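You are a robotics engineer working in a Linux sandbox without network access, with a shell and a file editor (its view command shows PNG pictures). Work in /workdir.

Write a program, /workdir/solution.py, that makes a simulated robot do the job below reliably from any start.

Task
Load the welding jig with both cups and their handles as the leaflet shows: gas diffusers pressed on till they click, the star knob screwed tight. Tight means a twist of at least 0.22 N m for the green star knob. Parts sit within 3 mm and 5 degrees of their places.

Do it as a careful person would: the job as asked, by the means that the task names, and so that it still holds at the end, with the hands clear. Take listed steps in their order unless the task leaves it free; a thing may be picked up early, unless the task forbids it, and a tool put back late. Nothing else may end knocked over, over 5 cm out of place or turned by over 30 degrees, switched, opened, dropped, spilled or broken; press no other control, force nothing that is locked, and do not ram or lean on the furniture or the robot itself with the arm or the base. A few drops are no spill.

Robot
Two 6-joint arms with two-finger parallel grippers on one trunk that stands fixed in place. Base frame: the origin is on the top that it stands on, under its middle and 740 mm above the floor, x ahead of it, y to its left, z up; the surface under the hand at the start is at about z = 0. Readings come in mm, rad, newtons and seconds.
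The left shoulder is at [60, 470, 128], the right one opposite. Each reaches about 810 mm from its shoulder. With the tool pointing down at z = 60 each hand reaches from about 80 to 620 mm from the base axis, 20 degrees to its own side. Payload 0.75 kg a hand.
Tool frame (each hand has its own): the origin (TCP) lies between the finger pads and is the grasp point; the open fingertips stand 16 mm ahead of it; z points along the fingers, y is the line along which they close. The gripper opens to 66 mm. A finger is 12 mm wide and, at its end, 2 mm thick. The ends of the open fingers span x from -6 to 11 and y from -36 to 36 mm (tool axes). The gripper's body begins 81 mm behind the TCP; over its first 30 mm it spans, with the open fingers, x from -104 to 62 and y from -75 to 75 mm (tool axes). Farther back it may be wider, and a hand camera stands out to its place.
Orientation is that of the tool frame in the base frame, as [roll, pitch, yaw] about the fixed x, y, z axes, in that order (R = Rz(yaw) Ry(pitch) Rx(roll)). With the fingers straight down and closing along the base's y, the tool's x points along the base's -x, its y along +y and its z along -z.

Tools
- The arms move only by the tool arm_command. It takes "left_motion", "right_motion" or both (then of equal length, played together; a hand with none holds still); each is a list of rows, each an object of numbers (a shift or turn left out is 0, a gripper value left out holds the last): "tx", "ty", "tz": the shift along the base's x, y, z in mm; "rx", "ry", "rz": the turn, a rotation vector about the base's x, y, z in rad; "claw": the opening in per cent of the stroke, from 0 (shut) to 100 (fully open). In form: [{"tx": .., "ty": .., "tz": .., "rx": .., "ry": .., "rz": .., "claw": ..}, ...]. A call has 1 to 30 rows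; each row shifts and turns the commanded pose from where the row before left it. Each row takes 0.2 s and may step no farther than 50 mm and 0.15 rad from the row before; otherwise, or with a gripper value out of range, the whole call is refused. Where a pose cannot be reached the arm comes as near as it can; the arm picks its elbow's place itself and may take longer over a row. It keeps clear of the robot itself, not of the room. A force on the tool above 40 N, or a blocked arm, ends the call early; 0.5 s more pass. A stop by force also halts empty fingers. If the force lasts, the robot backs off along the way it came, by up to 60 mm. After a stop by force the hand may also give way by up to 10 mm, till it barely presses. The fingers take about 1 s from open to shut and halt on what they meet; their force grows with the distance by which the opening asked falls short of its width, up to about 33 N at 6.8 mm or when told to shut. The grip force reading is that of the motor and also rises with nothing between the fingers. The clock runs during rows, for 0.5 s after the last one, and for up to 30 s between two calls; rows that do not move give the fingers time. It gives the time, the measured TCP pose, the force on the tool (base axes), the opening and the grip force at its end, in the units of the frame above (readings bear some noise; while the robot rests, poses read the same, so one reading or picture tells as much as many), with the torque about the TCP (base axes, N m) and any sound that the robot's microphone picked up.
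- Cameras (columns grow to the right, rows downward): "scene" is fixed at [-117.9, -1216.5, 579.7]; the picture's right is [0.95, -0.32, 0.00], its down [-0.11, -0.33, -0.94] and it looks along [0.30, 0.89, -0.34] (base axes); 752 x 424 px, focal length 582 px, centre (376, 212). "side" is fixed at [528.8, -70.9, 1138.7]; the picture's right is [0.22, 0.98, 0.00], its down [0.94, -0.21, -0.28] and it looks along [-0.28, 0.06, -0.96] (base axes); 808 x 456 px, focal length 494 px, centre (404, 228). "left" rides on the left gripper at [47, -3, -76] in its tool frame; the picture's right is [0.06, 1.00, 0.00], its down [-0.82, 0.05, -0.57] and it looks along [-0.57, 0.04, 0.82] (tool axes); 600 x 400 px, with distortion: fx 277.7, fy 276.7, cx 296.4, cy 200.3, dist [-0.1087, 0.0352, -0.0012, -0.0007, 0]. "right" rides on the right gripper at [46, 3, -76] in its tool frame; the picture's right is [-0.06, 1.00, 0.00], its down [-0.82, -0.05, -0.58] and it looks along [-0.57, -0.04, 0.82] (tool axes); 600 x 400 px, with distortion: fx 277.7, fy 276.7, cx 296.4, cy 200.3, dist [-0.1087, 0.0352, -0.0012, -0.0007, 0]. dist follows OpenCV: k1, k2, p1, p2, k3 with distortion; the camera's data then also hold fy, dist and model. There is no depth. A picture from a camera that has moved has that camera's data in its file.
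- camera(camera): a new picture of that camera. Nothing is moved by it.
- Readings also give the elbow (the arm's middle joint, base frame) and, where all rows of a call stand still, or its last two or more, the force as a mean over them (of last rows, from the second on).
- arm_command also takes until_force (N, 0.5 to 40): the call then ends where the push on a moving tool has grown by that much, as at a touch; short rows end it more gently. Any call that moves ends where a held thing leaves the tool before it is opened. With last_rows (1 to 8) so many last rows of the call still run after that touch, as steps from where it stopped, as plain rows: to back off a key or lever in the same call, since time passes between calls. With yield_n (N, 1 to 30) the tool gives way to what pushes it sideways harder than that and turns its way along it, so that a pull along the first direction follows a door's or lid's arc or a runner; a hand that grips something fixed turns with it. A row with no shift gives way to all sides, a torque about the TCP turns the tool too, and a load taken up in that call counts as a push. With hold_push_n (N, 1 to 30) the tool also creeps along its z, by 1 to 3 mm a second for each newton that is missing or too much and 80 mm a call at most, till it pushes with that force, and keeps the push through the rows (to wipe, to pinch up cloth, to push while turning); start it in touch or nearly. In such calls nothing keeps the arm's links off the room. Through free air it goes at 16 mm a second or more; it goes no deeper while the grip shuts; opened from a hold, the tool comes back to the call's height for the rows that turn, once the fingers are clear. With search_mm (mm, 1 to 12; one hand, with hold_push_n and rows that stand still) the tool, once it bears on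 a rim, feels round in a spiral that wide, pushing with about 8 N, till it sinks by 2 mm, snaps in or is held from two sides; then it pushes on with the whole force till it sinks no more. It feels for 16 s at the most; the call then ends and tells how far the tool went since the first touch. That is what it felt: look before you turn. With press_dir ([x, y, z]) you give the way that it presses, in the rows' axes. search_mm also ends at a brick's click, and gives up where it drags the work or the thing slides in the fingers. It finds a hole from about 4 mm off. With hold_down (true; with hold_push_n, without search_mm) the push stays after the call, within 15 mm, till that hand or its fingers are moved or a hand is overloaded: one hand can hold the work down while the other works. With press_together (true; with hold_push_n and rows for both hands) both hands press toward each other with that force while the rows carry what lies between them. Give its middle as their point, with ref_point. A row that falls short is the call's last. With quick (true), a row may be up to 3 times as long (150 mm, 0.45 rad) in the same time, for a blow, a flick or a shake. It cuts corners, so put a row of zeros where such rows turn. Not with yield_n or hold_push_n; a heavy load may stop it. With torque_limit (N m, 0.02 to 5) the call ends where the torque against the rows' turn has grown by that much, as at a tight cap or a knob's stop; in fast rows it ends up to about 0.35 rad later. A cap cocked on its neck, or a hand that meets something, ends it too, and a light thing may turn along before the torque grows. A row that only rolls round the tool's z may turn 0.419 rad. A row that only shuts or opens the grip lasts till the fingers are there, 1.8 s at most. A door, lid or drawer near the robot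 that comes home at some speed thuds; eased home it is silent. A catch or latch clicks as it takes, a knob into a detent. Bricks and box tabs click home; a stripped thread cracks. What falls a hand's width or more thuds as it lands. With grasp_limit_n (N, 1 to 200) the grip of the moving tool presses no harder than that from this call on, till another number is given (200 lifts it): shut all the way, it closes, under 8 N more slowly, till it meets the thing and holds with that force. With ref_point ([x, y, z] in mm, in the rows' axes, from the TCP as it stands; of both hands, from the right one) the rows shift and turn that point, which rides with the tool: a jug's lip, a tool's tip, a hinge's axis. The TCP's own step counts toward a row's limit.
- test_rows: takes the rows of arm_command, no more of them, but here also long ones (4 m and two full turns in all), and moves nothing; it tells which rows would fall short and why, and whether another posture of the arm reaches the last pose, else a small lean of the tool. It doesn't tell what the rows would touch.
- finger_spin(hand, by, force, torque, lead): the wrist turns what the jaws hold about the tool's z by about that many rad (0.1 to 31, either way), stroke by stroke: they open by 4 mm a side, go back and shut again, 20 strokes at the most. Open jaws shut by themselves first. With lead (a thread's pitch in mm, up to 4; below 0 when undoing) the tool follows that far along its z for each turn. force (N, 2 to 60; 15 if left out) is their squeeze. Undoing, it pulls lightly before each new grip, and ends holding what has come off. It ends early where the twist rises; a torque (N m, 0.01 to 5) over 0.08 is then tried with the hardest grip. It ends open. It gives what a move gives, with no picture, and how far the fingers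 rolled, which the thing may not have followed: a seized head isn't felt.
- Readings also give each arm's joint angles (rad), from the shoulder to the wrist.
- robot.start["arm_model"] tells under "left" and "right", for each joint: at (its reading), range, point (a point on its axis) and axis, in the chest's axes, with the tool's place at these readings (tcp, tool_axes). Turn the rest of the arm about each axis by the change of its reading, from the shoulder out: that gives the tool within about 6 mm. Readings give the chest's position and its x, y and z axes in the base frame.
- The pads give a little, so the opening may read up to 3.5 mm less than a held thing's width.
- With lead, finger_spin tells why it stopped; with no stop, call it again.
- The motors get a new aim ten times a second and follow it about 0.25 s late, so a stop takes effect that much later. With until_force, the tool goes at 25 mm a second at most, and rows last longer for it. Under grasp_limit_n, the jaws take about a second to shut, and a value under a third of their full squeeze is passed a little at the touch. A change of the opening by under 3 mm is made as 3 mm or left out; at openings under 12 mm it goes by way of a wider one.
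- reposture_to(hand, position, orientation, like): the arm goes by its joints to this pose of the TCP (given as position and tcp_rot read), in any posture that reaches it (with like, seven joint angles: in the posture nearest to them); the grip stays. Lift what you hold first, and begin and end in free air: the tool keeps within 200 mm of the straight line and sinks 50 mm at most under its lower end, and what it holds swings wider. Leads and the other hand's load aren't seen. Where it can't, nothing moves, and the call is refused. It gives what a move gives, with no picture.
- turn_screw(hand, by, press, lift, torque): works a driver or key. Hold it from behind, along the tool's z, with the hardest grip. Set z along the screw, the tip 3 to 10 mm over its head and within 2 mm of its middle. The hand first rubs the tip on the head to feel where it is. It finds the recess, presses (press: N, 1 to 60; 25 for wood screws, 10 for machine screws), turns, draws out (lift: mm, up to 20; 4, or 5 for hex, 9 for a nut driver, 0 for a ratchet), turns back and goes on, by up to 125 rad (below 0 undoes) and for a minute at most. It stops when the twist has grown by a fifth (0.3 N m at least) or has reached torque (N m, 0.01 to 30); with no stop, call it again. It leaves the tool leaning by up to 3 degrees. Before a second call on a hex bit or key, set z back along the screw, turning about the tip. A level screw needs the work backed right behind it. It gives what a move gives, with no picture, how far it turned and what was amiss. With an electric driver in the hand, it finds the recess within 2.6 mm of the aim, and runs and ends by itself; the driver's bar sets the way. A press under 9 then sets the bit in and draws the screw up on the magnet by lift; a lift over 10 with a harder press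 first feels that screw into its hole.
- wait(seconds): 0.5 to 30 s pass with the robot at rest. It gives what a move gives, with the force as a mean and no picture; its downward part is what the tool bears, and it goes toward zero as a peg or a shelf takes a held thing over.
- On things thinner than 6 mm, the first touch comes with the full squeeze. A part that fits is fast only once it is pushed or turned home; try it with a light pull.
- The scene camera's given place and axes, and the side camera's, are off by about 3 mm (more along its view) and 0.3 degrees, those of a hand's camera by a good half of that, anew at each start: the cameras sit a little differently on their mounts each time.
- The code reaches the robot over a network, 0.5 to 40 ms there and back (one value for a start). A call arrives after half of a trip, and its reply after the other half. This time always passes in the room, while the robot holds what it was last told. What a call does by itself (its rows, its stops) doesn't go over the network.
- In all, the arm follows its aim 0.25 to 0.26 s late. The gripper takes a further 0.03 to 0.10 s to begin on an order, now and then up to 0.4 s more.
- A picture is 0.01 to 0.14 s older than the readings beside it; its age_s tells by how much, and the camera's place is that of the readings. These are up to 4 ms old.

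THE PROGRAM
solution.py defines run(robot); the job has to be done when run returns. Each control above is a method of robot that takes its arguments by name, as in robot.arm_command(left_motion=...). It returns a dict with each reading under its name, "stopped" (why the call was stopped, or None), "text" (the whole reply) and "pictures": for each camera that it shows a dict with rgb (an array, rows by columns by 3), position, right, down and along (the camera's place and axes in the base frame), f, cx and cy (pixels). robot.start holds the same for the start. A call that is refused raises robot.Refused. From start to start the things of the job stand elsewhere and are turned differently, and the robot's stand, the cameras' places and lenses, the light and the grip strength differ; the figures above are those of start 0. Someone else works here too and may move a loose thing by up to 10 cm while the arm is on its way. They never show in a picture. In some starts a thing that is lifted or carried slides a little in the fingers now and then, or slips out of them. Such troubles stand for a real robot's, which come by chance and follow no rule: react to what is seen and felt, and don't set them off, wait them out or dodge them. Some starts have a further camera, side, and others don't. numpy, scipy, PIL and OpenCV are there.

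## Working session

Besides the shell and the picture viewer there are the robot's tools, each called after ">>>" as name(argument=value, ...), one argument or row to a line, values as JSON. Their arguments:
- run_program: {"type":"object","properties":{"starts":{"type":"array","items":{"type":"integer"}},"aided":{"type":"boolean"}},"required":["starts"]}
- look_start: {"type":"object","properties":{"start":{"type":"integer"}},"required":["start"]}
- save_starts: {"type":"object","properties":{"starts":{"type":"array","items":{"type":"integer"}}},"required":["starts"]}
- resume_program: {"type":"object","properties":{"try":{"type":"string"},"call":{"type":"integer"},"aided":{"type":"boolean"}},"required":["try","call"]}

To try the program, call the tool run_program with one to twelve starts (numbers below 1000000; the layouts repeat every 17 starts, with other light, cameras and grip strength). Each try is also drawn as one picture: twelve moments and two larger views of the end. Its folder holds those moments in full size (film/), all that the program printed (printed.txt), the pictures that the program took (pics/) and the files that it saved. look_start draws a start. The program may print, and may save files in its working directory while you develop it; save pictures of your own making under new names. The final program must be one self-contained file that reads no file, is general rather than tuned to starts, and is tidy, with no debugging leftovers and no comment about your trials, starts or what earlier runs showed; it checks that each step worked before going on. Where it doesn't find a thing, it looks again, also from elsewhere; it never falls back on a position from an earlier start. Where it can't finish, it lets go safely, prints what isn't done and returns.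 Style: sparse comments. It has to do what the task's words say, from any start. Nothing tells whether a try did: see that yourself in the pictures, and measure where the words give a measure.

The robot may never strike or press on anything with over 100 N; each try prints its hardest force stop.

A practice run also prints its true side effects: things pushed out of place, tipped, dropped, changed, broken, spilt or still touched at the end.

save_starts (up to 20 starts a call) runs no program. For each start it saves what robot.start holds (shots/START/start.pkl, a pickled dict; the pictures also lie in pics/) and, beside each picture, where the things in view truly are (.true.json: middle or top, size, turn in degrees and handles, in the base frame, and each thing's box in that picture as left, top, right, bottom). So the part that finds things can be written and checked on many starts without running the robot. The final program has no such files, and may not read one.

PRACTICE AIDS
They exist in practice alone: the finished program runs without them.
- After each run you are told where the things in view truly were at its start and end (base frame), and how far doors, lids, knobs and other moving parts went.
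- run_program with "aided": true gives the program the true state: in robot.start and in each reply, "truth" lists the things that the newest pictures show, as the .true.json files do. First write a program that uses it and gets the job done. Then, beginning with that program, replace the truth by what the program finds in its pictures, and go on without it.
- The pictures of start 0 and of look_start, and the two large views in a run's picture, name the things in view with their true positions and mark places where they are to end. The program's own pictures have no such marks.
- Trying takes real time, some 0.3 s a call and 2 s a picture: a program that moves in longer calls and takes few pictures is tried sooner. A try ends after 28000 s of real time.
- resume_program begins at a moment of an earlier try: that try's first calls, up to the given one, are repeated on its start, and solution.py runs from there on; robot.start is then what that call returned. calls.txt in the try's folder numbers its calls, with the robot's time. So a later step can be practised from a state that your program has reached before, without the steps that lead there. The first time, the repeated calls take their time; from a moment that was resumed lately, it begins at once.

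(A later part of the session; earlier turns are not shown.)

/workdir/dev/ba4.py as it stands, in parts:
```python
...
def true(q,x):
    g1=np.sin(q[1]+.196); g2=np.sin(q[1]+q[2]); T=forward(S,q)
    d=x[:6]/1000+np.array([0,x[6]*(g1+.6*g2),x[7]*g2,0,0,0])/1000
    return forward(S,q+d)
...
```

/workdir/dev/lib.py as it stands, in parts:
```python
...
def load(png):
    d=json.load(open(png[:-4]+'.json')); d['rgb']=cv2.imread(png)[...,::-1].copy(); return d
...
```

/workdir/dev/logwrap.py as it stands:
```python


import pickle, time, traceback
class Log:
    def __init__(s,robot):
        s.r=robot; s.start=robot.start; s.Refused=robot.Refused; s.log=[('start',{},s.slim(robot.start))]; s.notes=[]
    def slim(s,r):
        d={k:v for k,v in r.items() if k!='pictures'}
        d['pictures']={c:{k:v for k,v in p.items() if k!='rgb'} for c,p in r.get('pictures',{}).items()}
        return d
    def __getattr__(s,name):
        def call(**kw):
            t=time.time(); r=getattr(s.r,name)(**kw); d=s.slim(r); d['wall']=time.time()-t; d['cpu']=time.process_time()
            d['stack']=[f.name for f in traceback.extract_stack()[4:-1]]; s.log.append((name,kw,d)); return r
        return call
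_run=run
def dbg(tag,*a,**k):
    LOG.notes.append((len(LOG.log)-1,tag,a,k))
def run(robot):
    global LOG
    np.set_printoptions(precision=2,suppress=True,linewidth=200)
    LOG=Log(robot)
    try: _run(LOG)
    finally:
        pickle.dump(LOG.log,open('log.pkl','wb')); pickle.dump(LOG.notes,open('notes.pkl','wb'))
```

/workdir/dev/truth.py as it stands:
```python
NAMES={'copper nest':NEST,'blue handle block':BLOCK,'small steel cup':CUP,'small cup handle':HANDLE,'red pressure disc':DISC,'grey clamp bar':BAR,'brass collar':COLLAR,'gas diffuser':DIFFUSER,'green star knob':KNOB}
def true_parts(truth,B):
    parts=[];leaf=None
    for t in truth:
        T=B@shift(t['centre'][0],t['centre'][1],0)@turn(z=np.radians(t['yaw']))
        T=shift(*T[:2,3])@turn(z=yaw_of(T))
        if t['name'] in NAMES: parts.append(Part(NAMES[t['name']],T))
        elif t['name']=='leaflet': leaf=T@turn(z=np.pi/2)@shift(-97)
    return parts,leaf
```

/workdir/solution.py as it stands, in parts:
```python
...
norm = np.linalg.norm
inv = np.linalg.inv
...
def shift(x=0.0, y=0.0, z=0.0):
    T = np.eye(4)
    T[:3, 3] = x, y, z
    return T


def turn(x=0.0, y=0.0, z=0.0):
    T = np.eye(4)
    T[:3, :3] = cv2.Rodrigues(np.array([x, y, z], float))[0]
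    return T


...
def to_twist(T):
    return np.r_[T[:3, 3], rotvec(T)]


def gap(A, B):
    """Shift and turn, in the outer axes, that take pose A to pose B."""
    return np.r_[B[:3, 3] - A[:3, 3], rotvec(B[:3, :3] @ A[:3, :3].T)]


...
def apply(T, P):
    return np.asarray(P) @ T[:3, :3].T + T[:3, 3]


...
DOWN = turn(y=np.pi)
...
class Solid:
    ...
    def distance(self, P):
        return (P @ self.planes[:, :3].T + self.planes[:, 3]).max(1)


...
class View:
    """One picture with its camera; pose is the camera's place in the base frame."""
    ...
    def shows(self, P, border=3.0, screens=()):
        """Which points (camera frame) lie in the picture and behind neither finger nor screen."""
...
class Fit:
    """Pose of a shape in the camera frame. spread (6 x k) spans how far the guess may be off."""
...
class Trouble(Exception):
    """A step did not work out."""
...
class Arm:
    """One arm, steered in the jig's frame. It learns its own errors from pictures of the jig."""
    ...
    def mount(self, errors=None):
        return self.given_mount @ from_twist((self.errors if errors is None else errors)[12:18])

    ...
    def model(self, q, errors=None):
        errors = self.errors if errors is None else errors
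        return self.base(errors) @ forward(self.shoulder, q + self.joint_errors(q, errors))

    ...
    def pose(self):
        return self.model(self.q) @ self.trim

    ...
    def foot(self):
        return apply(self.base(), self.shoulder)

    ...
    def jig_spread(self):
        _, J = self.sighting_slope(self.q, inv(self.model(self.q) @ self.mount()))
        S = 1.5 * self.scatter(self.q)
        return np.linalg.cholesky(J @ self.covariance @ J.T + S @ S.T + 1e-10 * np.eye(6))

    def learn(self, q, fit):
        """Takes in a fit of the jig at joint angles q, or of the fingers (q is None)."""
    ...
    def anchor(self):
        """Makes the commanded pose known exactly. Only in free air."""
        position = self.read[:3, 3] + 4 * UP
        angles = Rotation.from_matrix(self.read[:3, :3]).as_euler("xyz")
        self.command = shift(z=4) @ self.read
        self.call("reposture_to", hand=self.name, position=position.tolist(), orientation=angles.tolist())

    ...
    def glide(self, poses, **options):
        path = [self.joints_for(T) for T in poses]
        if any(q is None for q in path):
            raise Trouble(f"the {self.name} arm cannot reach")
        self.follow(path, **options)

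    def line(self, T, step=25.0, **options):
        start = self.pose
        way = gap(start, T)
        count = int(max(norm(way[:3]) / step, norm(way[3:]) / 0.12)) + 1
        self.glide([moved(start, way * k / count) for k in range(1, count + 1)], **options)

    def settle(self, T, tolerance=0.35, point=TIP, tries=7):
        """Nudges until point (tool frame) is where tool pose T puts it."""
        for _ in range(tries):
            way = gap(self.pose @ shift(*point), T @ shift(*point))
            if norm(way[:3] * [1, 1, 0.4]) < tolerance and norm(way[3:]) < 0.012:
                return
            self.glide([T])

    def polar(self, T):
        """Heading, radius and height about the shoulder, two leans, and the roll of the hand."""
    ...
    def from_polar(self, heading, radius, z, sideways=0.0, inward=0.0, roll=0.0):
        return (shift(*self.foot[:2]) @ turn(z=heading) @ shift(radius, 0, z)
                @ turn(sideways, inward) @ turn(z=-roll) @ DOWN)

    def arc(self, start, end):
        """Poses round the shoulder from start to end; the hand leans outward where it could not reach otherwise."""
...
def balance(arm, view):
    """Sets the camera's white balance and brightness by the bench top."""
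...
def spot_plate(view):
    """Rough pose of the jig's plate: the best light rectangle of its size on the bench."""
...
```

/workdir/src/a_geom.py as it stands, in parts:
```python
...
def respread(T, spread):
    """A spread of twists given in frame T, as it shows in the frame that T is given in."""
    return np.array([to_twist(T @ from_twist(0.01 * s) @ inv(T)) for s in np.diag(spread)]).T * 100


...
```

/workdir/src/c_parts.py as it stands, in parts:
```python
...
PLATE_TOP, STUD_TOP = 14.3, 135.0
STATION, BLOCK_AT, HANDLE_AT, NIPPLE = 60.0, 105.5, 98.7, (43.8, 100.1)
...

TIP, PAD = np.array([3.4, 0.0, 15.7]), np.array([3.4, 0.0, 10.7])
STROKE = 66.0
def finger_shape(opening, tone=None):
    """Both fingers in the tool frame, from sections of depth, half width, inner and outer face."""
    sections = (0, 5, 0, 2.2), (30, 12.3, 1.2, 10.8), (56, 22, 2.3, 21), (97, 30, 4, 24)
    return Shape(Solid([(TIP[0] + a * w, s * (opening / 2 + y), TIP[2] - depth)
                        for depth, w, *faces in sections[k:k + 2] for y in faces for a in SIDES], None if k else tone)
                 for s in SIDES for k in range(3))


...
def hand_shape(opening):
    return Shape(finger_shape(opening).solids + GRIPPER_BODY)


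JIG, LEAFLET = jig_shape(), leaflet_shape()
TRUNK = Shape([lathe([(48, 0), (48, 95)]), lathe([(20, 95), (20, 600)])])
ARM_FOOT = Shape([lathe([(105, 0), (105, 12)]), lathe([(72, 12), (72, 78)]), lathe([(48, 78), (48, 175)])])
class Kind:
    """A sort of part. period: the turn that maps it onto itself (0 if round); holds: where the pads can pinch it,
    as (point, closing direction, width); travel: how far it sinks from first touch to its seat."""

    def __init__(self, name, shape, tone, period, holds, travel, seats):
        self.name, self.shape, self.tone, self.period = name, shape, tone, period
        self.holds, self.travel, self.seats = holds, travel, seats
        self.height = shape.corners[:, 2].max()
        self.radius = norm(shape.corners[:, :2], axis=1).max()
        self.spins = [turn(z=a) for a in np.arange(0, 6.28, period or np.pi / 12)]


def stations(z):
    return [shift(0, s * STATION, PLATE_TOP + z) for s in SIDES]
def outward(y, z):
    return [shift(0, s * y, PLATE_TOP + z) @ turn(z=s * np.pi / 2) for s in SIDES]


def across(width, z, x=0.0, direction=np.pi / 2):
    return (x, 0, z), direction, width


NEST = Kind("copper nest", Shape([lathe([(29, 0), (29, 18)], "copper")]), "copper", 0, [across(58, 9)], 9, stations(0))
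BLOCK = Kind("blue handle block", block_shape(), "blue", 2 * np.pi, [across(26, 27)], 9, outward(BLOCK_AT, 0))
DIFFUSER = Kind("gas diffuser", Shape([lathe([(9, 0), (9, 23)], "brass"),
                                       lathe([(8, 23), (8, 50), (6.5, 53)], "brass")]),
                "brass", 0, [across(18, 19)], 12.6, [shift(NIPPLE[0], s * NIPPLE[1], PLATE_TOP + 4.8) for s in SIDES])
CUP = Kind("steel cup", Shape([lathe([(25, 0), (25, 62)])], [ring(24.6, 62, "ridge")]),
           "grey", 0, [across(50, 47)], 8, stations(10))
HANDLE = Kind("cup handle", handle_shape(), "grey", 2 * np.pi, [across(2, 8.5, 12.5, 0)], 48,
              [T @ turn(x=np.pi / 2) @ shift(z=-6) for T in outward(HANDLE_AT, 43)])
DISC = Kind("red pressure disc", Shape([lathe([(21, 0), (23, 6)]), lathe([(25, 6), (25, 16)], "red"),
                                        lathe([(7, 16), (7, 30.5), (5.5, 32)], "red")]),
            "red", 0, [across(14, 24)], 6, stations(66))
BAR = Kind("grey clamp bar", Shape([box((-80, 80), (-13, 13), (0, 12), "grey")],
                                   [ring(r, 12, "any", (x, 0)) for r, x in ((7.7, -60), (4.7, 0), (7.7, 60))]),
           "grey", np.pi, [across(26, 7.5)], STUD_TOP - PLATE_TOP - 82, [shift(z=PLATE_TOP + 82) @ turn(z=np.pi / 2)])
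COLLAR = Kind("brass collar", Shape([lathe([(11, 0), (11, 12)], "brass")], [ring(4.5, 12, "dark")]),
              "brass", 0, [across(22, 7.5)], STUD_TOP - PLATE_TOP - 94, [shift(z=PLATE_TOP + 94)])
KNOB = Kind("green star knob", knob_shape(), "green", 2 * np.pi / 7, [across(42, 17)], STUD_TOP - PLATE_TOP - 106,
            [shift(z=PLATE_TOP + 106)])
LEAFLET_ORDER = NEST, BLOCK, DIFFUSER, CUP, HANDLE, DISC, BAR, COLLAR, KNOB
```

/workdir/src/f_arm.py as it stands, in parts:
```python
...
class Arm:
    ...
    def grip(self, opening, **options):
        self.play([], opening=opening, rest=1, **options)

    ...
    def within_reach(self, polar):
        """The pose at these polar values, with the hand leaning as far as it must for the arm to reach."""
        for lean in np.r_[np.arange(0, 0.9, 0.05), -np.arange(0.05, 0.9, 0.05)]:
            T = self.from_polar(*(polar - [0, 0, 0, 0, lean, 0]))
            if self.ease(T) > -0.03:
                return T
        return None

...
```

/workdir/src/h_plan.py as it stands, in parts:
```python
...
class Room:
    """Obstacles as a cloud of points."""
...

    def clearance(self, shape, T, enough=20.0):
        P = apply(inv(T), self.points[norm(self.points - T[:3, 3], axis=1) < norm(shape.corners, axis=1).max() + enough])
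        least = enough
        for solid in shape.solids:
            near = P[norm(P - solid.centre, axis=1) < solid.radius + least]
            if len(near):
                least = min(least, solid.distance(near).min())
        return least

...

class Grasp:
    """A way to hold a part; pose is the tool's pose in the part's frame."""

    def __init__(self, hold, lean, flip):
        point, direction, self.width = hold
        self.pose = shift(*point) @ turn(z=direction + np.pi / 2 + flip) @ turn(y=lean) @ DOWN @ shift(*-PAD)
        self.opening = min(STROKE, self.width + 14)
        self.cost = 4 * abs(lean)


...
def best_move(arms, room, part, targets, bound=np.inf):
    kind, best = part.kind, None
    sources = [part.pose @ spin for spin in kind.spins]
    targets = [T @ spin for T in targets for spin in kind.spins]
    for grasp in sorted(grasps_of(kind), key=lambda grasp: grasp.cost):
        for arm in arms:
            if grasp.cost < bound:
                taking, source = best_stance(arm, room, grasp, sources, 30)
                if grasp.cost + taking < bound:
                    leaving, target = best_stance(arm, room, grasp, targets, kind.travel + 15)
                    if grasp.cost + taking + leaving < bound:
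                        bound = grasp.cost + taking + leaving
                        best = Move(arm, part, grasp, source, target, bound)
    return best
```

```bash
cd /workdir && python3 - <<'E'
p='src/c_parts.py'; s=open(p).read()
s=s.replace('np.array([3.4, 0.0, 10.7])','np.array([3.4, 0.0, 7.7])')
for a,b in [('across(58, 9)','across(58, 12)'),('across(26, 27)','across(26, 30)'),('across(18, 19)','across(18, 21)'),('across(50, 47)','across(50, 50)'),('across(2, 8.5, 12.5, 0)','across(2, 11.7, 12.5, 0)'),('across(14, 24)','across(14, 27.5)'),('across(26, 7.5)','across(26, 11.3)'),('across(22, 7.5)','across(22, 11.3)'),('across(42, 17)','across(42, 20)')]:
    assert a in s; s=s.replace(a,b)
s=s.replace('''as (point, closing direction, width); travel: how far it sinks from first touch to its seat."""''','''as (point, closing direction, width); travel: how far it sinks from first touch to its seat; drop: the last
    bit of that, which it slides by itself."""''')
s=s.replace('holds, travel, seats):','holds, travel, seats, drop=0.0):').replace('self.holds, self.travel, self.seats = holds, travel, seats','self.holds, self.travel, self.seats, self.drop = holds, travel, seats, drop')
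s=s.replace('for T in outward(HANDLE_AT, 43)])','for T in outward(HANDLE_AT, 43)], 12.5)')
open(p,'w').write(s)
p='src/h_plan.py'; s=open(p).read()
a=s.index('    def clearance'); b=s.index('class Grasp')
s=s[:a]+'''    def clearance(self, shape, T, floor=0.0, enough=20.0):
        near = norm(self.points - T[:3, 3], axis=1) < norm(shape.corners, axis=1).max() + enough
        P = apply(inv(T), self.points[near & (self.points[:, 2] > floor)])
        least = enough
        for solid in shape.solids:
            near = P[norm(P - solid.centre, axis=1) < solid.radius + least]
            if len(near):
                least = min(least, solid.distance(near).min())
        return least

    def hand_room(self, T, opening):
        """Clearance of the hand at T and on its ways there: along its fingers, and from above."""
        hand = hand_shape(round(opening))
        heights = apply(T, hand.corners)[:, 2]
        least = heights[hand.corners[:, 2] < TIP[2] - 1].min() - 4
        for way in (T, T @ shift(z=-25), T @ shift(z=-55), shift(z=20) @ T, shift(z=45) @ T):
            if least > 0:
                least = min(least, self.clearance(hand, way, heights.min() - 0.5))
        return least


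'''+s[b:]
s=s.replace('targets = [T @ spin for T in targets','targets = [shift(z=kind.drop) @ T @ spin for T in targets').replace('kind.travel + 15)','kind.travel - kind.drop + 15)')
open(p,'w').write(s)
E
cat > src/i_job.py <<'E'
# ---------------------------------------------------------------- the job

class Job:
    def __init__(self, robot):
        self.robot = robot
        self.arms = [Arm(robot, name) for name in ("left", "right")]
        self.parts = []
        self.leaflet = None
        self.held = None

    # ---- surroundings

    def fixtures(self):
        base = self.arms[0].base()
        things = [(JIG, np.eye(4)), (TRUNK, shift(*base[:2, 3]))]
        things += [(ARM_FOOT, shift(*arm.foot[:2])) for arm in self.arms]
        return things + ([] if self.leaflet is None else [(LEAFLET, self.leaflet)])

    def room(self, without=None):
        return Room(self.fixtures() + [(p.kind.shape, p.pose) for p in self.parts if p is not without])

    def screens(self, view, without=None):
        return [(p.kind.shape, inv(view.pose) @ p.pose) for p in self.parts if p is not without]

    def look(self, arm):
        """A picture whose pose is made exact by the jig, where that shows."""
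        arm.trim = np.eye(4)
        view = arm.look()
        if self.held:
            self.held.pose = arm.pose @ self.held.in_hand
        fit = Fit(view, JIG, inv(view.pose), arm.jig_spread(), self.screens(view), tries=600)
        dbg('jig', arm.name, fit.support, fit.length, to_twist(inv(arm.pose) @ inv(fit.pose) @ inv(arm.mount())))
        view.sure = fit.support > 0.65 and fit.length > 200
        if view.sure:
            arm.learn(arm.q, fit)
            view.pose = inv(fit.pose)
            arm.trim = inv(arm.model(arm.q)) @ view.pose @ inv(arm.mount())
        dbg('view', view.pose, arm.gain, arm.level, arm.mount(), arm.opening, arm.base())
        return view

    def calibrate(self, arm):
        view = arm.look()
        balance(arm, view)
        arm.rough_base = inv(spot_plate(view))
        view = self.look(arm)
        view.screens = []
        fingers = Fit(view, finger_shape(arm.opening, "any"), inv(arm.mount()), [1.5, 1.5, 2, 0.002, 0.002, 0.002])
        if fingers.support > 0.6:
            arm.learn(None, fingers)
        heading, radius = arm.polar(shift(0, arm.side * 110) @ DOWN)[:2]
        for z, inward, roll in (200, 0, 0), (200, 0, 1.3), (190, 0, -1.3), (150, -0.5, 0):
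            self.travel(arm, arm.within_reach(np.array([heading, radius + 80 * inward, z, 0, inward, roll * arm.side])))
            self.look(arm)

    # ---- moving about

    def travel(self, arm, goal, opening=None):
        """Goes to the goal over the top of everything."""
        room, start = self.room(self.held), arm.pose
        bodies = [(hand_shape(round(max(arm.opening, opening or 0))), np.eye(4))]
        bodies += [(self.held.kind.shape, self.held.in_hand)] if self.held else []
        hang = max(T[2, 3] - apply(T @ at, shape.corners)[:, 2].min() for shape, at in bodies for T in (start, goal))
        for height in np.arange(85, 330, 20) + hang:
            path = arm.arc(start, goal, height)
            crossing = [T for T in path if T[2, 3] > height - 1]
            if all(room.clearance(shape, T @ at) > 17 for T in crossing for shape, at in bodies):
                break
        arm.glide(path, opening=opening, rest=1)

    def park(self, arm):
        arm.trim = np.eye(4)
        spot = arm.from_polar(0.0, 210, 290)
        if norm(gap(arm.pose, spot)[:3]) > 30:
            self.travel(arm, spot)

    # ---- taking a part

    def refit(self, view, part, pose, spread):
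        fit = Fit(view, part.kind.shape, inv(view.pose) @ pose, spread, self.screens(view, part))
        dbg('fit', part.kind.name, fit.support, fit.length, fit.pose, to_twist(inv(pose) @ view.pose @ fit.pose))
        return view.pose @ fit.pose if fit.support > 0.55 else None

    def pick(self, move):
        arm, part, grasp = move.arm, move.part, move.grasp
        part.pose = move.source
        self.travel(arm, part.pose @ grasp.pose @ shift(z=-70), grasp.opening)
        found = self.refit(self.look(arm), part, part.pose, [4, 4, 1, 0.003, 0.003, 0.1 if part.kind.period else 1e-4])
        if found is None:
            raise Trouble(f"the {part.kind.name} is not where it was")
        part.pose = found
        T = part.pose @ grasp.pose
        arm.line(T, step=15)
        arm.settle(T, 0.8, PAD, 3)
        arm.grip(0)
        dbg('grip', part.kind.name, arm.opening, gap(arm.pose, T))
        if not grasp.width - 5 < arm.opening < grasp.width + 3:
            raise Trouble(f"the {part.kind.name} is not between the fingers")
        part.in_hand = inv(arm.pose) @ part.pose
        part.in_hand[1, 3] -= apply(part.in_hand @ grasp.pose, PAD)[1]
        self.held = part
        arm.line(shift(z=25) @ arm.pose, step=12)

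    # ---- seating it

    def look_in_hand(self, arm):
        part = self.held
        view = self.look(arm)
        for scale in (1, 4):
            spread = respread(inv(part.in_hand) @ shift(*PAD), [scale, 0.4, scale, 0.02, 0.04 * scale, 0.03])
            found = self.refit(view, part, arm.pose @ part.in_hand, spread)
            if found is not None:
                dbg('inhand', to_twist(inv(part.in_hand) @ inv(arm.pose) @ found))
                part.pose, part.in_hand = found, inv(arm.pose) @ found
                return

    def place(self, move):
        arm, part, kind, seat = move.arm, move.part, move.part.kind, move.target

        def tool(height):
            return shift(z=height) @ seat @ inv(part.in_hand)

        def height():
            return (arm.pose @ part.in_hand)[2, 3] - seat[2, 3]

        over = kind.travel - kind.drop
        self.travel(arm, tool(over + 15))
        self.look_in_hand(arm)
        arm.line(tool(over + 3), step=8)
        arm.settle(tool(over + 3), 0.4, part.in_hand[:3, 3])
        self.look_in_hand(arm)
        arm.settle(tool(over + 3), 0.4, part.in_hand[:3, 3])
        dbg('over', gap(seat, arm.pose @ part.in_hand))
        arm.line(tool(over - 5 if kind is KNOB else 0 if kind.drop else -2), step=4, free=False)
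        dbg('down', gap(seat, arm.pose @ part.in_hand))
        if kind is DIFFUSER:
            self.press(arm, tool)
        if kind is KNOB:
            self.screw(arm, height)
        arm.grip(move.grasp.opening)
        self.held = None
        part.pose = part.seat = shift(z=-kind.drop) @ seat
        if kind.drop:
            arm.line(shift(*(-18 * arm.pose[:2, 2])) @ arm.pose, step=4)
        arm.line(arm.pose @ shift(z=-60), step=15)
        self.refit(self.look(arm), part, part.pose, [1.5, 1.5, 3, 0.03, 0.03, 0.03])

    def press(self, arm, tool):
        for depth in range(5, 45, 4):
            arm.glide([tool(-depth)], free=False, rest=2)
            dbg('press', depth, gap(tool(0), arm.pose), arm.reply[arm.name + '_ft_force'])
            if "click" in arm.reply["text"]:
                break
        arm.glide([tool(0)], free=False)

    def screw(self, arm, height):
        for _ in range(5):
            reply = arm.call("finger_spin", hand=arm.name, by=31, force=30, torque=0.35, lead=1.25)
            dbg('spin', reply["text"], height())
            if reply["stopped"]:
                break
        arm.command = arm.read


E
cat > dev/t2.py <<'E'
def run(robot):
    job=Job(robot)
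    for a in job.arms:
        a.anchor()
        a.glide(a.arc(a.pose, shift(255, a.side*250, 280) @ turn(z=-a.side*np.pi/2) @ DOWN,0), rest=1)
    for a in job.arms:
        job.calibrate(a); job.park(a)
    # true base frame from the two calibrations
    Bs=[a.base() for a in job.arms]
    feet=[a.foot for a in job.arms]; d=feet[0]-feet[1]; mid=(feet[0]+feet[1])/2
    B=shift(mid[0],mid[1])@turn(z=np.arctan2(d[1],d[0])-np.pi/2)@shift(-60)
    job.parts,job.leaflet=true_parts(robot.start['truth'],B)
    for kind in LEAFLET_ORDER:
        seats=list(kind.seats)
        for tries in range(4):
            loose=[p for p in job.parts if p.kind is kind and p.seat is None]
            moves=[m for m in (best_move(job.arms,job.room(p),p,seats) for p in loose) if m]
            if not moves: break
            m=min(moves,key=lambda m:m.cost)
            dbg('move',kind.name,m.arm.name,m.cost,m.grasp.pose,m.source,m.target)
            for a in job.arms:
                if a is not m.arm: job.park(a)
            try:
                job.pick(m); job.place(m)
            except Trouble as e:
                print(e); dbg('trouble',str(e))
                if job.held: raise
                m.arm.grip(66); m.arm.line(shift(z=60)@m.arm.pose)
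                new,_=true_parts(robot.camera(camera='scene')['truth'],B)
                new=[p for p in new if p.kind is kind and (abs(p.pose[0,3])>65 or abs(p.pose[1,3])>145)]
                m.part.pose=min(new,key=lambda p:norm(p.pose[:2,3]-m.part.pose[:2,3])).pose
                continue
            seats=[s for s in seats if norm(s[:2,3]-m.target[:2,3])>10]
            if not seats: break
        if seats: print('left',kind.name); return
E
cat > dev/build.sh <<'E'
#!/bin/bash
cd /workdir; cat src/[a-y]_*.py "$@" dev/logwrap.py > solution.py; python3 -m py_compile solution.py
E
cat > dev/plantest.py <<'E'
from lib import *
exec(open('/workdir/dev/truth.py').read())
def dbg(*a,**k): pass
class R: pass
def make(n,jig):
    r=R(); r.start=pickle.load(open(f'/workdir/shots/{n}/start.pkl','rb'))
    job=Job(r); B=inv(shift(*jig))
    for a in job.arms: a.rough_base=B
    T={}
    for f in glob.glob(f'/workdir/shots/{n}/pics/*.true.json'):
        for t in json.load(open(f))['things']: T[(t['name'],tuple(t['centre']))]=t
    job.parts,job.leaflet=true_parts(T.values(),B)
    return job
def jigpos(n):
    s=pickle.load(open(f'/workdir/shots/{n}/start.pkl','rb')); out=[]
    for c in s['pictures']:
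        if c in('scene','side'):
            v=View(s['pictures'][c]); a=R(); a.gain=1; balance(a,v); T=spot_plate(v)
            f=Fit(v,JIG,inv(v.pose)@T,[15,15,3,.01,.01,.05]); out.append((round(f.support,2),c,(v.pose@f.pose)[:2,3].round()))
    return out
if __name__=='__main__':
    for n in range(17): print(n,jigpos(n))
E
export OMP_NUM_THREADS=1 OPENBLAS_NUM_THREADS=1; cd dev; python3 plantest.py
```

```text
0 [(np.float64(0.86), 'scene', array([315., -51.])), (np.float64(0.93), 'side', array([311., -49.]))]
1 [(np.float64(0.92), 'scene', array([309., -98.])), (np.float64(0.99), 'side', array([ 309., -103.]))]
2 [(np.float64(0.84), 'scene', array([210.,   5.])), (np.float64(1.0), 'side', array([206.,   2.]))]
3 [(np.float64(0.77), 'scene', array([257.,   4.])), (np.float64(0.76), 'side', array([265.,  -2.]))]
4 [(np.float64(0.88), 'scene', array([251.,  50.])), (np.float64(0.97), 'side', array([258.,  52.]))]
5 [(np.float64(0.89), 'scene', array([265., -93.])), (np.float64(0.68), 'side', array([260., -94.]))]
6 [(np.float64(0.8), 'scene', array([275., -61.])), (np.float64(0.21), 'side', array([  5., 210.]))]
7 [(np.float64(0.82), 'scene', array([309., -47.])), (np.float64(0.83), 'side', array([305., -54.]))]
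8 [(np.float64(0.89), 'scene', array([310.,  44.])), (np.float64(0.86), 'side', array([310.,  47.]))]
9 [(np.float64(0.91), 'scene', array([303., -50.])), (np.float64(0.72), 'side', array([305., -49.]))]
10 [(np.float64(0.13), 'scene', array([ 545., -154.])), (np.float64(0.68), 'side', array([ 313., -105.]))]
11 [(np.float64(0.12), 'scene', array([287., 308.])), (np.float64(0.91), 'side', array([259., -97.]))]
12 [(np.float64(0.95), 'scene', array([260., -43.])), (np.float64(0.98), 'side', array([258., -52.]))]
13 [(np.float64(0.25), 'scene', array([ 359., -156.])), (np.float64(0.74), 'side', array([ 311., -154.]))]
14 [(np.float64(0.89), 'scene', array([207.,  59.])), (np.float64(1.0), 'side', array([210.,  47.]))]
15 [(np.float64(0.36), 'scene', array([550., 157.])), (np.float64(0.91), 'side', array([270.,  99.]))]
16 [(np.float64(0.64), 'scene', array([208.,  49.])), (np.float64(0.96), 'side', array([211.,  53.]))]
```

```bash
cd /workdir/dev && export OMP_NUM_THREADS=1 OPENBLAS_NUM_THREADS=1 && cat > plantest2.py <<'E'
from plantest import *
JIGS=[(310,-50),(309,-101),(206,2),(258,0),(257,51),(259,-96),(260,-55),(307,-51),(310,47),(305,-49),(311,-103),(259,-97),(258,-50),(310,-152),(208,50),(262,99),(209,52)]
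if __name__=='__main__':
  for n in range(17):
    job=make(n,JIGS[n]); t=time.time(); out=[]
    for kind in LEAFLET_ORDER:
        seats=list(kind.seats)
        while seats:
            loose=[p for p in job.parts if p.kind is kind and p.seat is None]
            if not loose: out.append('  ?  '); seats.pop(); continue
            moves=[m for m in (best_move(job.arms,job.room(p),p,seats) for p in loose) if m]
            if not moves: out.append(' XXX '); loose[0].pose=loose[0].seat=seats.pop(); continue
            m=min(moves,key=lambda m:m.cost); out.append('%s%4.1f'%(m.arm.name[0],m.cost))
            m.part.pose=m.part.seat=shift(z=-kind.drop)@m.target
            seats=[s for s in seats if norm(s[:2,3]-m.target[:2,3])>10]
    print('%2d'%n,' '.join(out),'%.0fs'%(time.time()-t))
E
python3 plantest2.py
```

```text
 0 r 0.9 r 1.7 l 0.8 r 2.5 r 0.9 l 0.9 l 0.0 r 0.0 r 6.3  XXX  l 0.0 r 0.0 r 1.7 l 1.7 r 0.1 6s
 1 r 0.7 r 1.0 r 0.1  XXX  r 0.8 l 0.9 r 0.0 l 0.8 r 4.7  XXX  r 0.0 r 3.8 r 0.1 l 2.5 r 0.1 3s
 2 l 0.9 r 2.6 l 0.8 l 1.1 r 0.9 l 0.9 l 0.0 r 0.0 r 4.1  XXX  r 0.0 l 0.0 r 0.1 l 3.2 r 0.1 6s
 3 l 1.0 r 1.4 r 0.6 l 0.7 r 0.9 l 0.9 r 0.0 l 0.0 r 5.0 l 8.6 r 0.0 l 0.0 l 0.2 l 0.2 r 0.0 3s
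 4 l 0.8 r 6.8 r 0.5  XXX  l 0.9 r 1.0 l 0.0 r 0.0 l 6.2  XXX  l 0.0 r 0.0 l 0.2 l 0.2 r 0.7 4s
 5 r 0.8  XXX  r 0.1 r 0.6 r 0.8 r 2.7 r 0.0 l 0.0 r 4.1  XXX  r 0.0 l 0.2 r 0.2 l 1.8 l 1.6 4s
 6 r 0.8 r 2.4 r 0.1  XXX  r 0.9 l 0.9 r 0.0 l 0.0 r 4.1 l 7.1 l 0.0 r 0.0 r 0.1 l 0.9 r 0.1 3s
 7 r 0.9 l 8.3 l 0.4 r 0.9 r 0.9 l 0.9 l 0.0 r 0.0 r 4.1  XXX  r 0.0 l 2.3 r 2.1 l 1.8 r 0.0 3s
 8 l 0.9 r 7.5 l 0.4 r 0.9 l 0.8 r 0.9 l 0.0 l 0.3 l 5.7  XXX  r 0.0 l 0.0 l 0.2 l 0.2 r 1.5 3s
 9 l 1.0 r 1.1 r 0.5 l 2.6 r 0.9 l 0.9 r 0.0 l 0.1 r 4.1  XXX  l 0.0 r 0.0 r 0.2 l 1.8 r 0.0 3s
10 r 0.7 r 4.1 r 0.3 r 0.6 r 0.8 l 0.9 r 0.0 r 0.7 r 4.1  XXX  r 0.0 r 2.1 r 1.6 r 0.2 r 0.1 4s
11 r 0.8  XXX  r 0.2 r 2.3 r 0.8 r 3.9 l 0.0 r 0.0 r 4.1  XXX  l 0.3 r 0.8 r 0.1 l 1.8 r 0.0 5s
12 r 0.8 r 3.4 r 0.4  XXX  r 0.9 l 1.4 r 0.0 l 0.0 r 4.1 l 6.9 r 0.0 l 0.0 r 0.1 r 0.3 r 0.0 3s
13 r 0.7  XXX  r 0.3  XXX  r 0.8  XXX  r 0.0 l 1.5  XXX   XXX  r 0.0 r 1.4 l 3.4 r 1.6 r 0.1 4s
14 l 0.8 l 2.3 l 0.2  XXX  l 0.9 r 0.9 r 0.0 l 0.0 r 6.3  XXX  l 0.0 r 1.5 l 0.2 l 0.3 r 0.8 3s
15 l 0.8  XXX  l 0.3  XXX  l 0.8 l 0.9 l 0.0 r 0.0  XXX   XXX  l 0.0 r 0.5 r 2.2 l 0.3 r 2.1 5s
16 l 0.8 l 1.7 l 0.1 r 7.3 l 0.9 r 0.9 r 0.0 l 0.0 r 7.3 l 8.3 r 0.0 l 0.0 l 0.1 l 0.2 r 1.0 4s
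```

```bash
cd /workdir && python3 - <<'E'
p='src/c_parts.py'; s=open(p).read()
s=s.replace('travel, seats, drop=0.0):','travel, seats, drop=0.0, reversible=False):')
s=s.replace('''period or np.pi / 12)]
''','''period or np.pi / 12)]
        if reversible:
            self.spins += [spin @ shift(z=self.height) @ turn(x=np.pi) for spin in self.spins]
''')
s=s.replace('43)], 12.5)','43)], 12.5, reversible=True)')
s=s.replace('@ turn(z=np.pi / 2)])\nCOLLAR','@ turn(z=np.pi / 2)],\n           reversible=True)\nCOLLAR')
s=s.replace('[shift(z=PLATE_TOP + 94)])','[shift(z=PLATE_TOP + 94)], reversible=True)')
open(p,'w').write(s)
E
cd dev; export OMP_NUM_THREADS=1 OPENBLAS_NUM_THREADS=1; python3 plantest2.py; ./build.sh dev/truth.py dev/t2.py
```

```text
 0 r 0.9 r 1.7 l 0.8 r 2.5 r 0.9 l 0.9 l 0.0 r 0.0 l 4.0 r 6.3   ?   l 0.0 r 0.0 r 1.7 l 1.7 r 0.1 6s
 1 r 0.7 r 1.0 r 0.1  XXX  r 0.8 l 0.9 r 0.0 l 0.8 l 4.0 r 4.7   ?   r 0.0 r 3.8 r 0.1 l 2.5 r 0.1 4s
 2 l 0.9 r 2.6 l 0.8 l 1.1 r 0.9 l 0.9 l 0.0 r 0.0 r 4.1 l 4.2   ?   r 0.0 l 0.0 r 0.1 l 3.2 r 0.1 6s
 3 l 1.0 r 1.4 r 0.6 l 0.7 r 0.9 l 0.9 r 0.0 l 0.0 l 4.1 r 5.0   ?   r 0.0 l 0.0 l 0.2 l 0.2 r 0.0 3s
 4 l 0.8 r 6.8 r 0.5  XXX  l 0.9 r 1.0 l 0.0 r 0.0 l 4.1 r 6.9   ?     ?   l 0.0 r 0.0 l 0.2 l 0.2 r 0.7 4s
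 5 r 0.8  XXX  r 0.1 r 0.6 r 0.8 r 2.7 r 0.0 l 0.0 r 4.1  XXX  r 0.0 l 0.2 r 0.2 l 1.8 l 1.6 4s
 6 r 0.8 r 2.4 r 0.1  XXX  r 0.9 l 0.9 r 0.0 l 0.0 r 4.1 l 7.1 l 0.0 r 0.0 r 0.1 l 0.9 r 0.1 3s
 7 r 0.9 l 8.3 l 0.4 r 0.9 r 0.9 l 0.9 l 0.0 r 0.0 r 4.1  XXX  r 0.0 l 2.3 r 2.1 l 1.8 r 0.0 3s
 8 l 0.9 r 7.5 l 0.4 r 0.9 l 0.8 r 0.9 l 0.0 l 0.3 l 4.1  XXX    ?   r 0.0 l 0.0 l 0.2 l 0.2 r 1.5 3s
 9 l 1.0 r 1.1 r 0.5 l 2.6 r 0.9 l 0.9 r 0.0 l 0.1 l 4.1 r 4.1   ?   l 0.0 r 0.0 r 0.2 l 1.8 r 0.0 3s
10 r 0.7 r 4.1 r 0.3 r 0.6 r 0.8 l 0.9 r 0.0 r 0.7 r 4.1  XXX  r 0.0 r 2.1 r 1.6 r 0.2 r 0.1 4s
11 r 0.8  XXX  r 0.2 r 2.3 r 0.8 r 3.9 l 0.0 r 0.0 r 4.1  XXX  l 0.3 r 0.8 r 0.1 l 1.8 r 0.0 5s
12 r 0.8 r 3.4 r 0.4  XXX  r 0.9 l 1.4 r 0.0 l 0.0 r 4.1 l 6.9 r 0.0 l 0.0 r 0.1 r 0.3 r 0.0 3s
13 r 0.7  XXX  r 0.3  XXX  r 0.8  XXX  r 0.0 l 1.5 l 4.0  XXX    ?   r 0.0 r 1.4 l 3.4 r 1.6 r 0.1 4s
14 l 0.8 l 2.3 l 0.2  XXX  l 0.9 r 0.9 r 0.0 l 0.0 l 4.1 r 6.3   ?   l 0.0 r 1.5 l 0.2 l 0.3 r 0.8 4s
15 l 0.8  XXX  l 0.3  XXX  l 0.8 l 0.9 l 0.0 r 0.0  XXX   XXX  l 0.0 r 0.5 r 2.2 l 0.3 r 2.1 5s
16 l 0.8 l 1.7 l 0.1 r 7.3 l 0.9 r 0.9 r 0.0 l 0.0 l 4.1 r 6.8   ?     ?   r 0.0 l 0.0 l 0.1 l 0.2 r 1.0 4s
```

```bash
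cd /workdir && sed -i 's/seats=\[s for s in seats if norm(s\[:2,3\]-m.target\[:2,3\])>10\]/seats=[s for s in seats if norm(s[:2,3]-m.target[:2,3])>30]/' dev/t2.py dev/plantest2.py && dev/build.sh dev/truth.py dev/t2.py
```

```text
(no output)
```

>>> run_program(
  starts=[3,9],
  aided=true,
)

```text
start 3: the program crashed; ended at 210 s after 167 calls; force stops 1, the hardest at 46 N; side effects: cj gas1 is still touched; picture: runs/009_start3/film.png
truly, at the start (base frame, mm): copper nest middle [487.0, 350.0, 9.0], turned 32.0 degrees; blue handle block middle [385.0, 162.0, 23.0], turned -170.0 degrees; small steel cup middle [407.0, 504.0, 31.0], turned 118.0 degrees; small cup handle middle [300.0, 195.0, 6.0], turned 91.0 degrees; red pressure disc middle [210.0, 246.0, 16.0], turned 68.0 degrees; copper nest middle [377.0, 42.0, 9.0], turned 74.0 degrees; blue handle block middle [321.0, -193.0, 23.0], turned 142.0 degrees; small steel cup middle [266.0, -272.0, 31.0], turned 168.0 degrees; small cup handle middle [364.0, -318.0, 6.0], turned -80.0 degrees; red pressure disc middle [257.0, -400.0, 16.0], turned -100.0 degrees; grey clamp bar middle [113.0, 223.0, 6.0], turned 63.0 degrees; brass collar middle [369.0, 365.0, 6.0], turned -97.0 degrees; gas diffuser middle [451.0, 95.0, 27.0], turned 95.0 degrees; gas diffuser middle [424.0, -223.0, 27.0], turned -46.0 degrees; green star knob middle [495.0, -336.0, 12.0], turned 46.0 degrees; leaflet middle [619.0, -19.0, 133.0], turned -81.0 degrees
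truly, at the end (base frame, mm): copper nest middle [260.0, 60.0, 25.0], turned 106.0 degrees; blue handle block middle [260.0, 106.0, 51.0], turned 90.0 degrees; small steel cup middle [407.0, 504.0, 31.0], turned 118.0 degrees; small cup handle middle [300.0, 195.0, 6.0], turned 91.0 degrees; red pressure disc middle [210.0, 246.0, 16.0], turned 68.0 degrees; copper nest middle [260.0, -60.0, 25.0], turned -164.0 degrees; blue handle block middle [260.0, -106.0, 39.0], turned -90.0 degrees; small steel cup middle [266.0, -272.0, 31.0], turned 168.0 degrees; small cup handle middle [364.0, -318.0, 6.0], turned -80.0 degrees; red pressure disc middle [257.0, -400.0, 16.0], turned -100.0 degrees; grey clamp bar middle [113.0, 223.0, 6.0], turned 63.0 degrees; brass collar middle [369.0, 365.0, 6.0], turned -97.0 degrees; gas diffuser middle [451.0, 95.0, 27.0], turned 95.0 degrees; gas diffuser middle [334.0, -108.0, 22.0], turned -119.0 degrees; green star knob middle [495.0, -336.0, 12.0], turned 46.0 degrees; leaflet middle [619.0, -19.0, 133.0], turned -81.0 degrees
the right arm stopped: stopped in row 3 (right hand): the force on the tool passed its limit at 46 N (the readings are from after the stop); the commanded pose is now the measured one
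Traceback (most recent call last):
  File "solution.py", line 1119, in run
    try: _run(LOG)
         ~~~~^^^^^
  File "solution.py", line 1085, in run
    job.pick(m); job.place(m)
                 ~~~~~~~~~^^^
  File "solution.py", line 1025, in place
    self.press(arm, tool)
    ~~~~~~~~~~^^^^^^^^^^^
  File "solution.py", line 1038, in press
    arm.glide([tool(-depth)], free=False, rest=2)
    ~~~~~~~~~^^^^^^^^^^^^^^^^^^^^^^^^^^^^^^^^^^^^
  File "solution.py", line 708, in glide
    self.follow(path, **options)
    ~~~~~~~~~~~^^^^^^^^^^^^^^^^^
  File "solution.py", line 698, in follow
    self.play(commands, **options)
    ~~~~~~~~~^^^^^^^^^^^^^^^^^^^^^
  File "solution.py", line 680, in play
    raise Trouble(f"the {self.name} arm stopped: {reply['stopped'] or 'out of reach'}")
<run_path>.Trouble: the right arm stopped: stopped in row 3 (right hand): the force on the tool passed its limit at 46 N (the readings are from after the stop); the commanded pose is now the measured one

start 9: the program ran to its end; ended at 60 s after 46 calls; force stops 0; side effects: none; picture: runs/009_start9/film.png
truly, at the start (base frame, mm): copper nest middle [383.0, 147.0, 9.0], turned -51.0 degrees; blue handle block middle [501.0, 63.0, 23.0], turned -153.0 degrees; small steel cup middle [552.0, 235.0, 31.0], turned -158.0 degrees; small cup handle middle [306.0, 257.0, 6.0], turned 90.0 degrees; red pressure disc middle [495.0, 353.0, 16.0], turned -107.0 degrees; copper nest middle [546.0, -316.0, 9.0], turned -23.0 degrees; blue handle block middle [186.0, -261.0, 23.0], turned 114.0 degrees; small steel cup middle [342.0, -552.0, 31.0], turned 167.0 degrees; small cup handle middle [349.0, -316.0, 6.0], turned -110.0 degrees; red pressure disc middle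 [258.0, -466.0, 16.0], turned -40.0 degrees; grey clamp bar middle [455.0, -78.0, 6.0], turned 101.0 degrees; brass collar middle [303.0, 308.0, 6.0], turned 36.0 degrees; gas diffuser middle [334.0, 434.0, 27.0], turned -72.0 degrees; gas diffuser middle [347.0, -263.0, 27.0], turned -105.0 degrees; green star knob middle [563.0, -407.0, 12.0], turned -45.0 degrees; leaflet middle [653.0, -33.0, 133.0], turned -93.0 degrees
truly, at the end (base frame, mm): copper nest middle [383.0, 147.0, 9.0], turned -51.0 degrees; blue handle block middle [501.0, 63.0, 23.0], turned -153.0 degrees; small steel cup middle [552.0, 235.0, 31.0], turned -158.0 degrees; small cup handle middle [306.0, 257.0, 6.0], turned 90.0 degrees; red pressure disc middle [495.0, 353.0, 16.0], turned -107.0 degrees; copper nest middle [546.0, -316.0, 9.0], turned -23.0 degrees; blue handle block middle [186.0, -261.0, 23.0], turned 114.0 degrees; small steel cup middle [342.0, -552.0, 31.0], turned 167.0 degrees; small cup handle middle [349.0, -316.0, 6.0], turned -110.0 degrees; red pressure disc middle [258.0, -466.0, 16.0], turned -40.0 degrees; grey clamp bar middle [455.0, -78.0, 6.0], turned 101.0 degrees; brass collar middle [303.0, 308.0, 6.0], turned 36.0 degrees; gas diffuser middle [334.0, 434.0, 27.0], turned -72.0 degrees; gas diffuser middle [347.0, -263.0, 27.0], turned -105.0 degrees; green star knob middle [563.0, -407.0, 12.0], turned -45.0 degrees; leaflet middle [653.0, -33.0, 133.0], turned -93.0 degrees
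the copper nest is not where it was
the copper nest is not where it was
the copper nest is not where it was
the copper nest is not where it was
left copper nest
```

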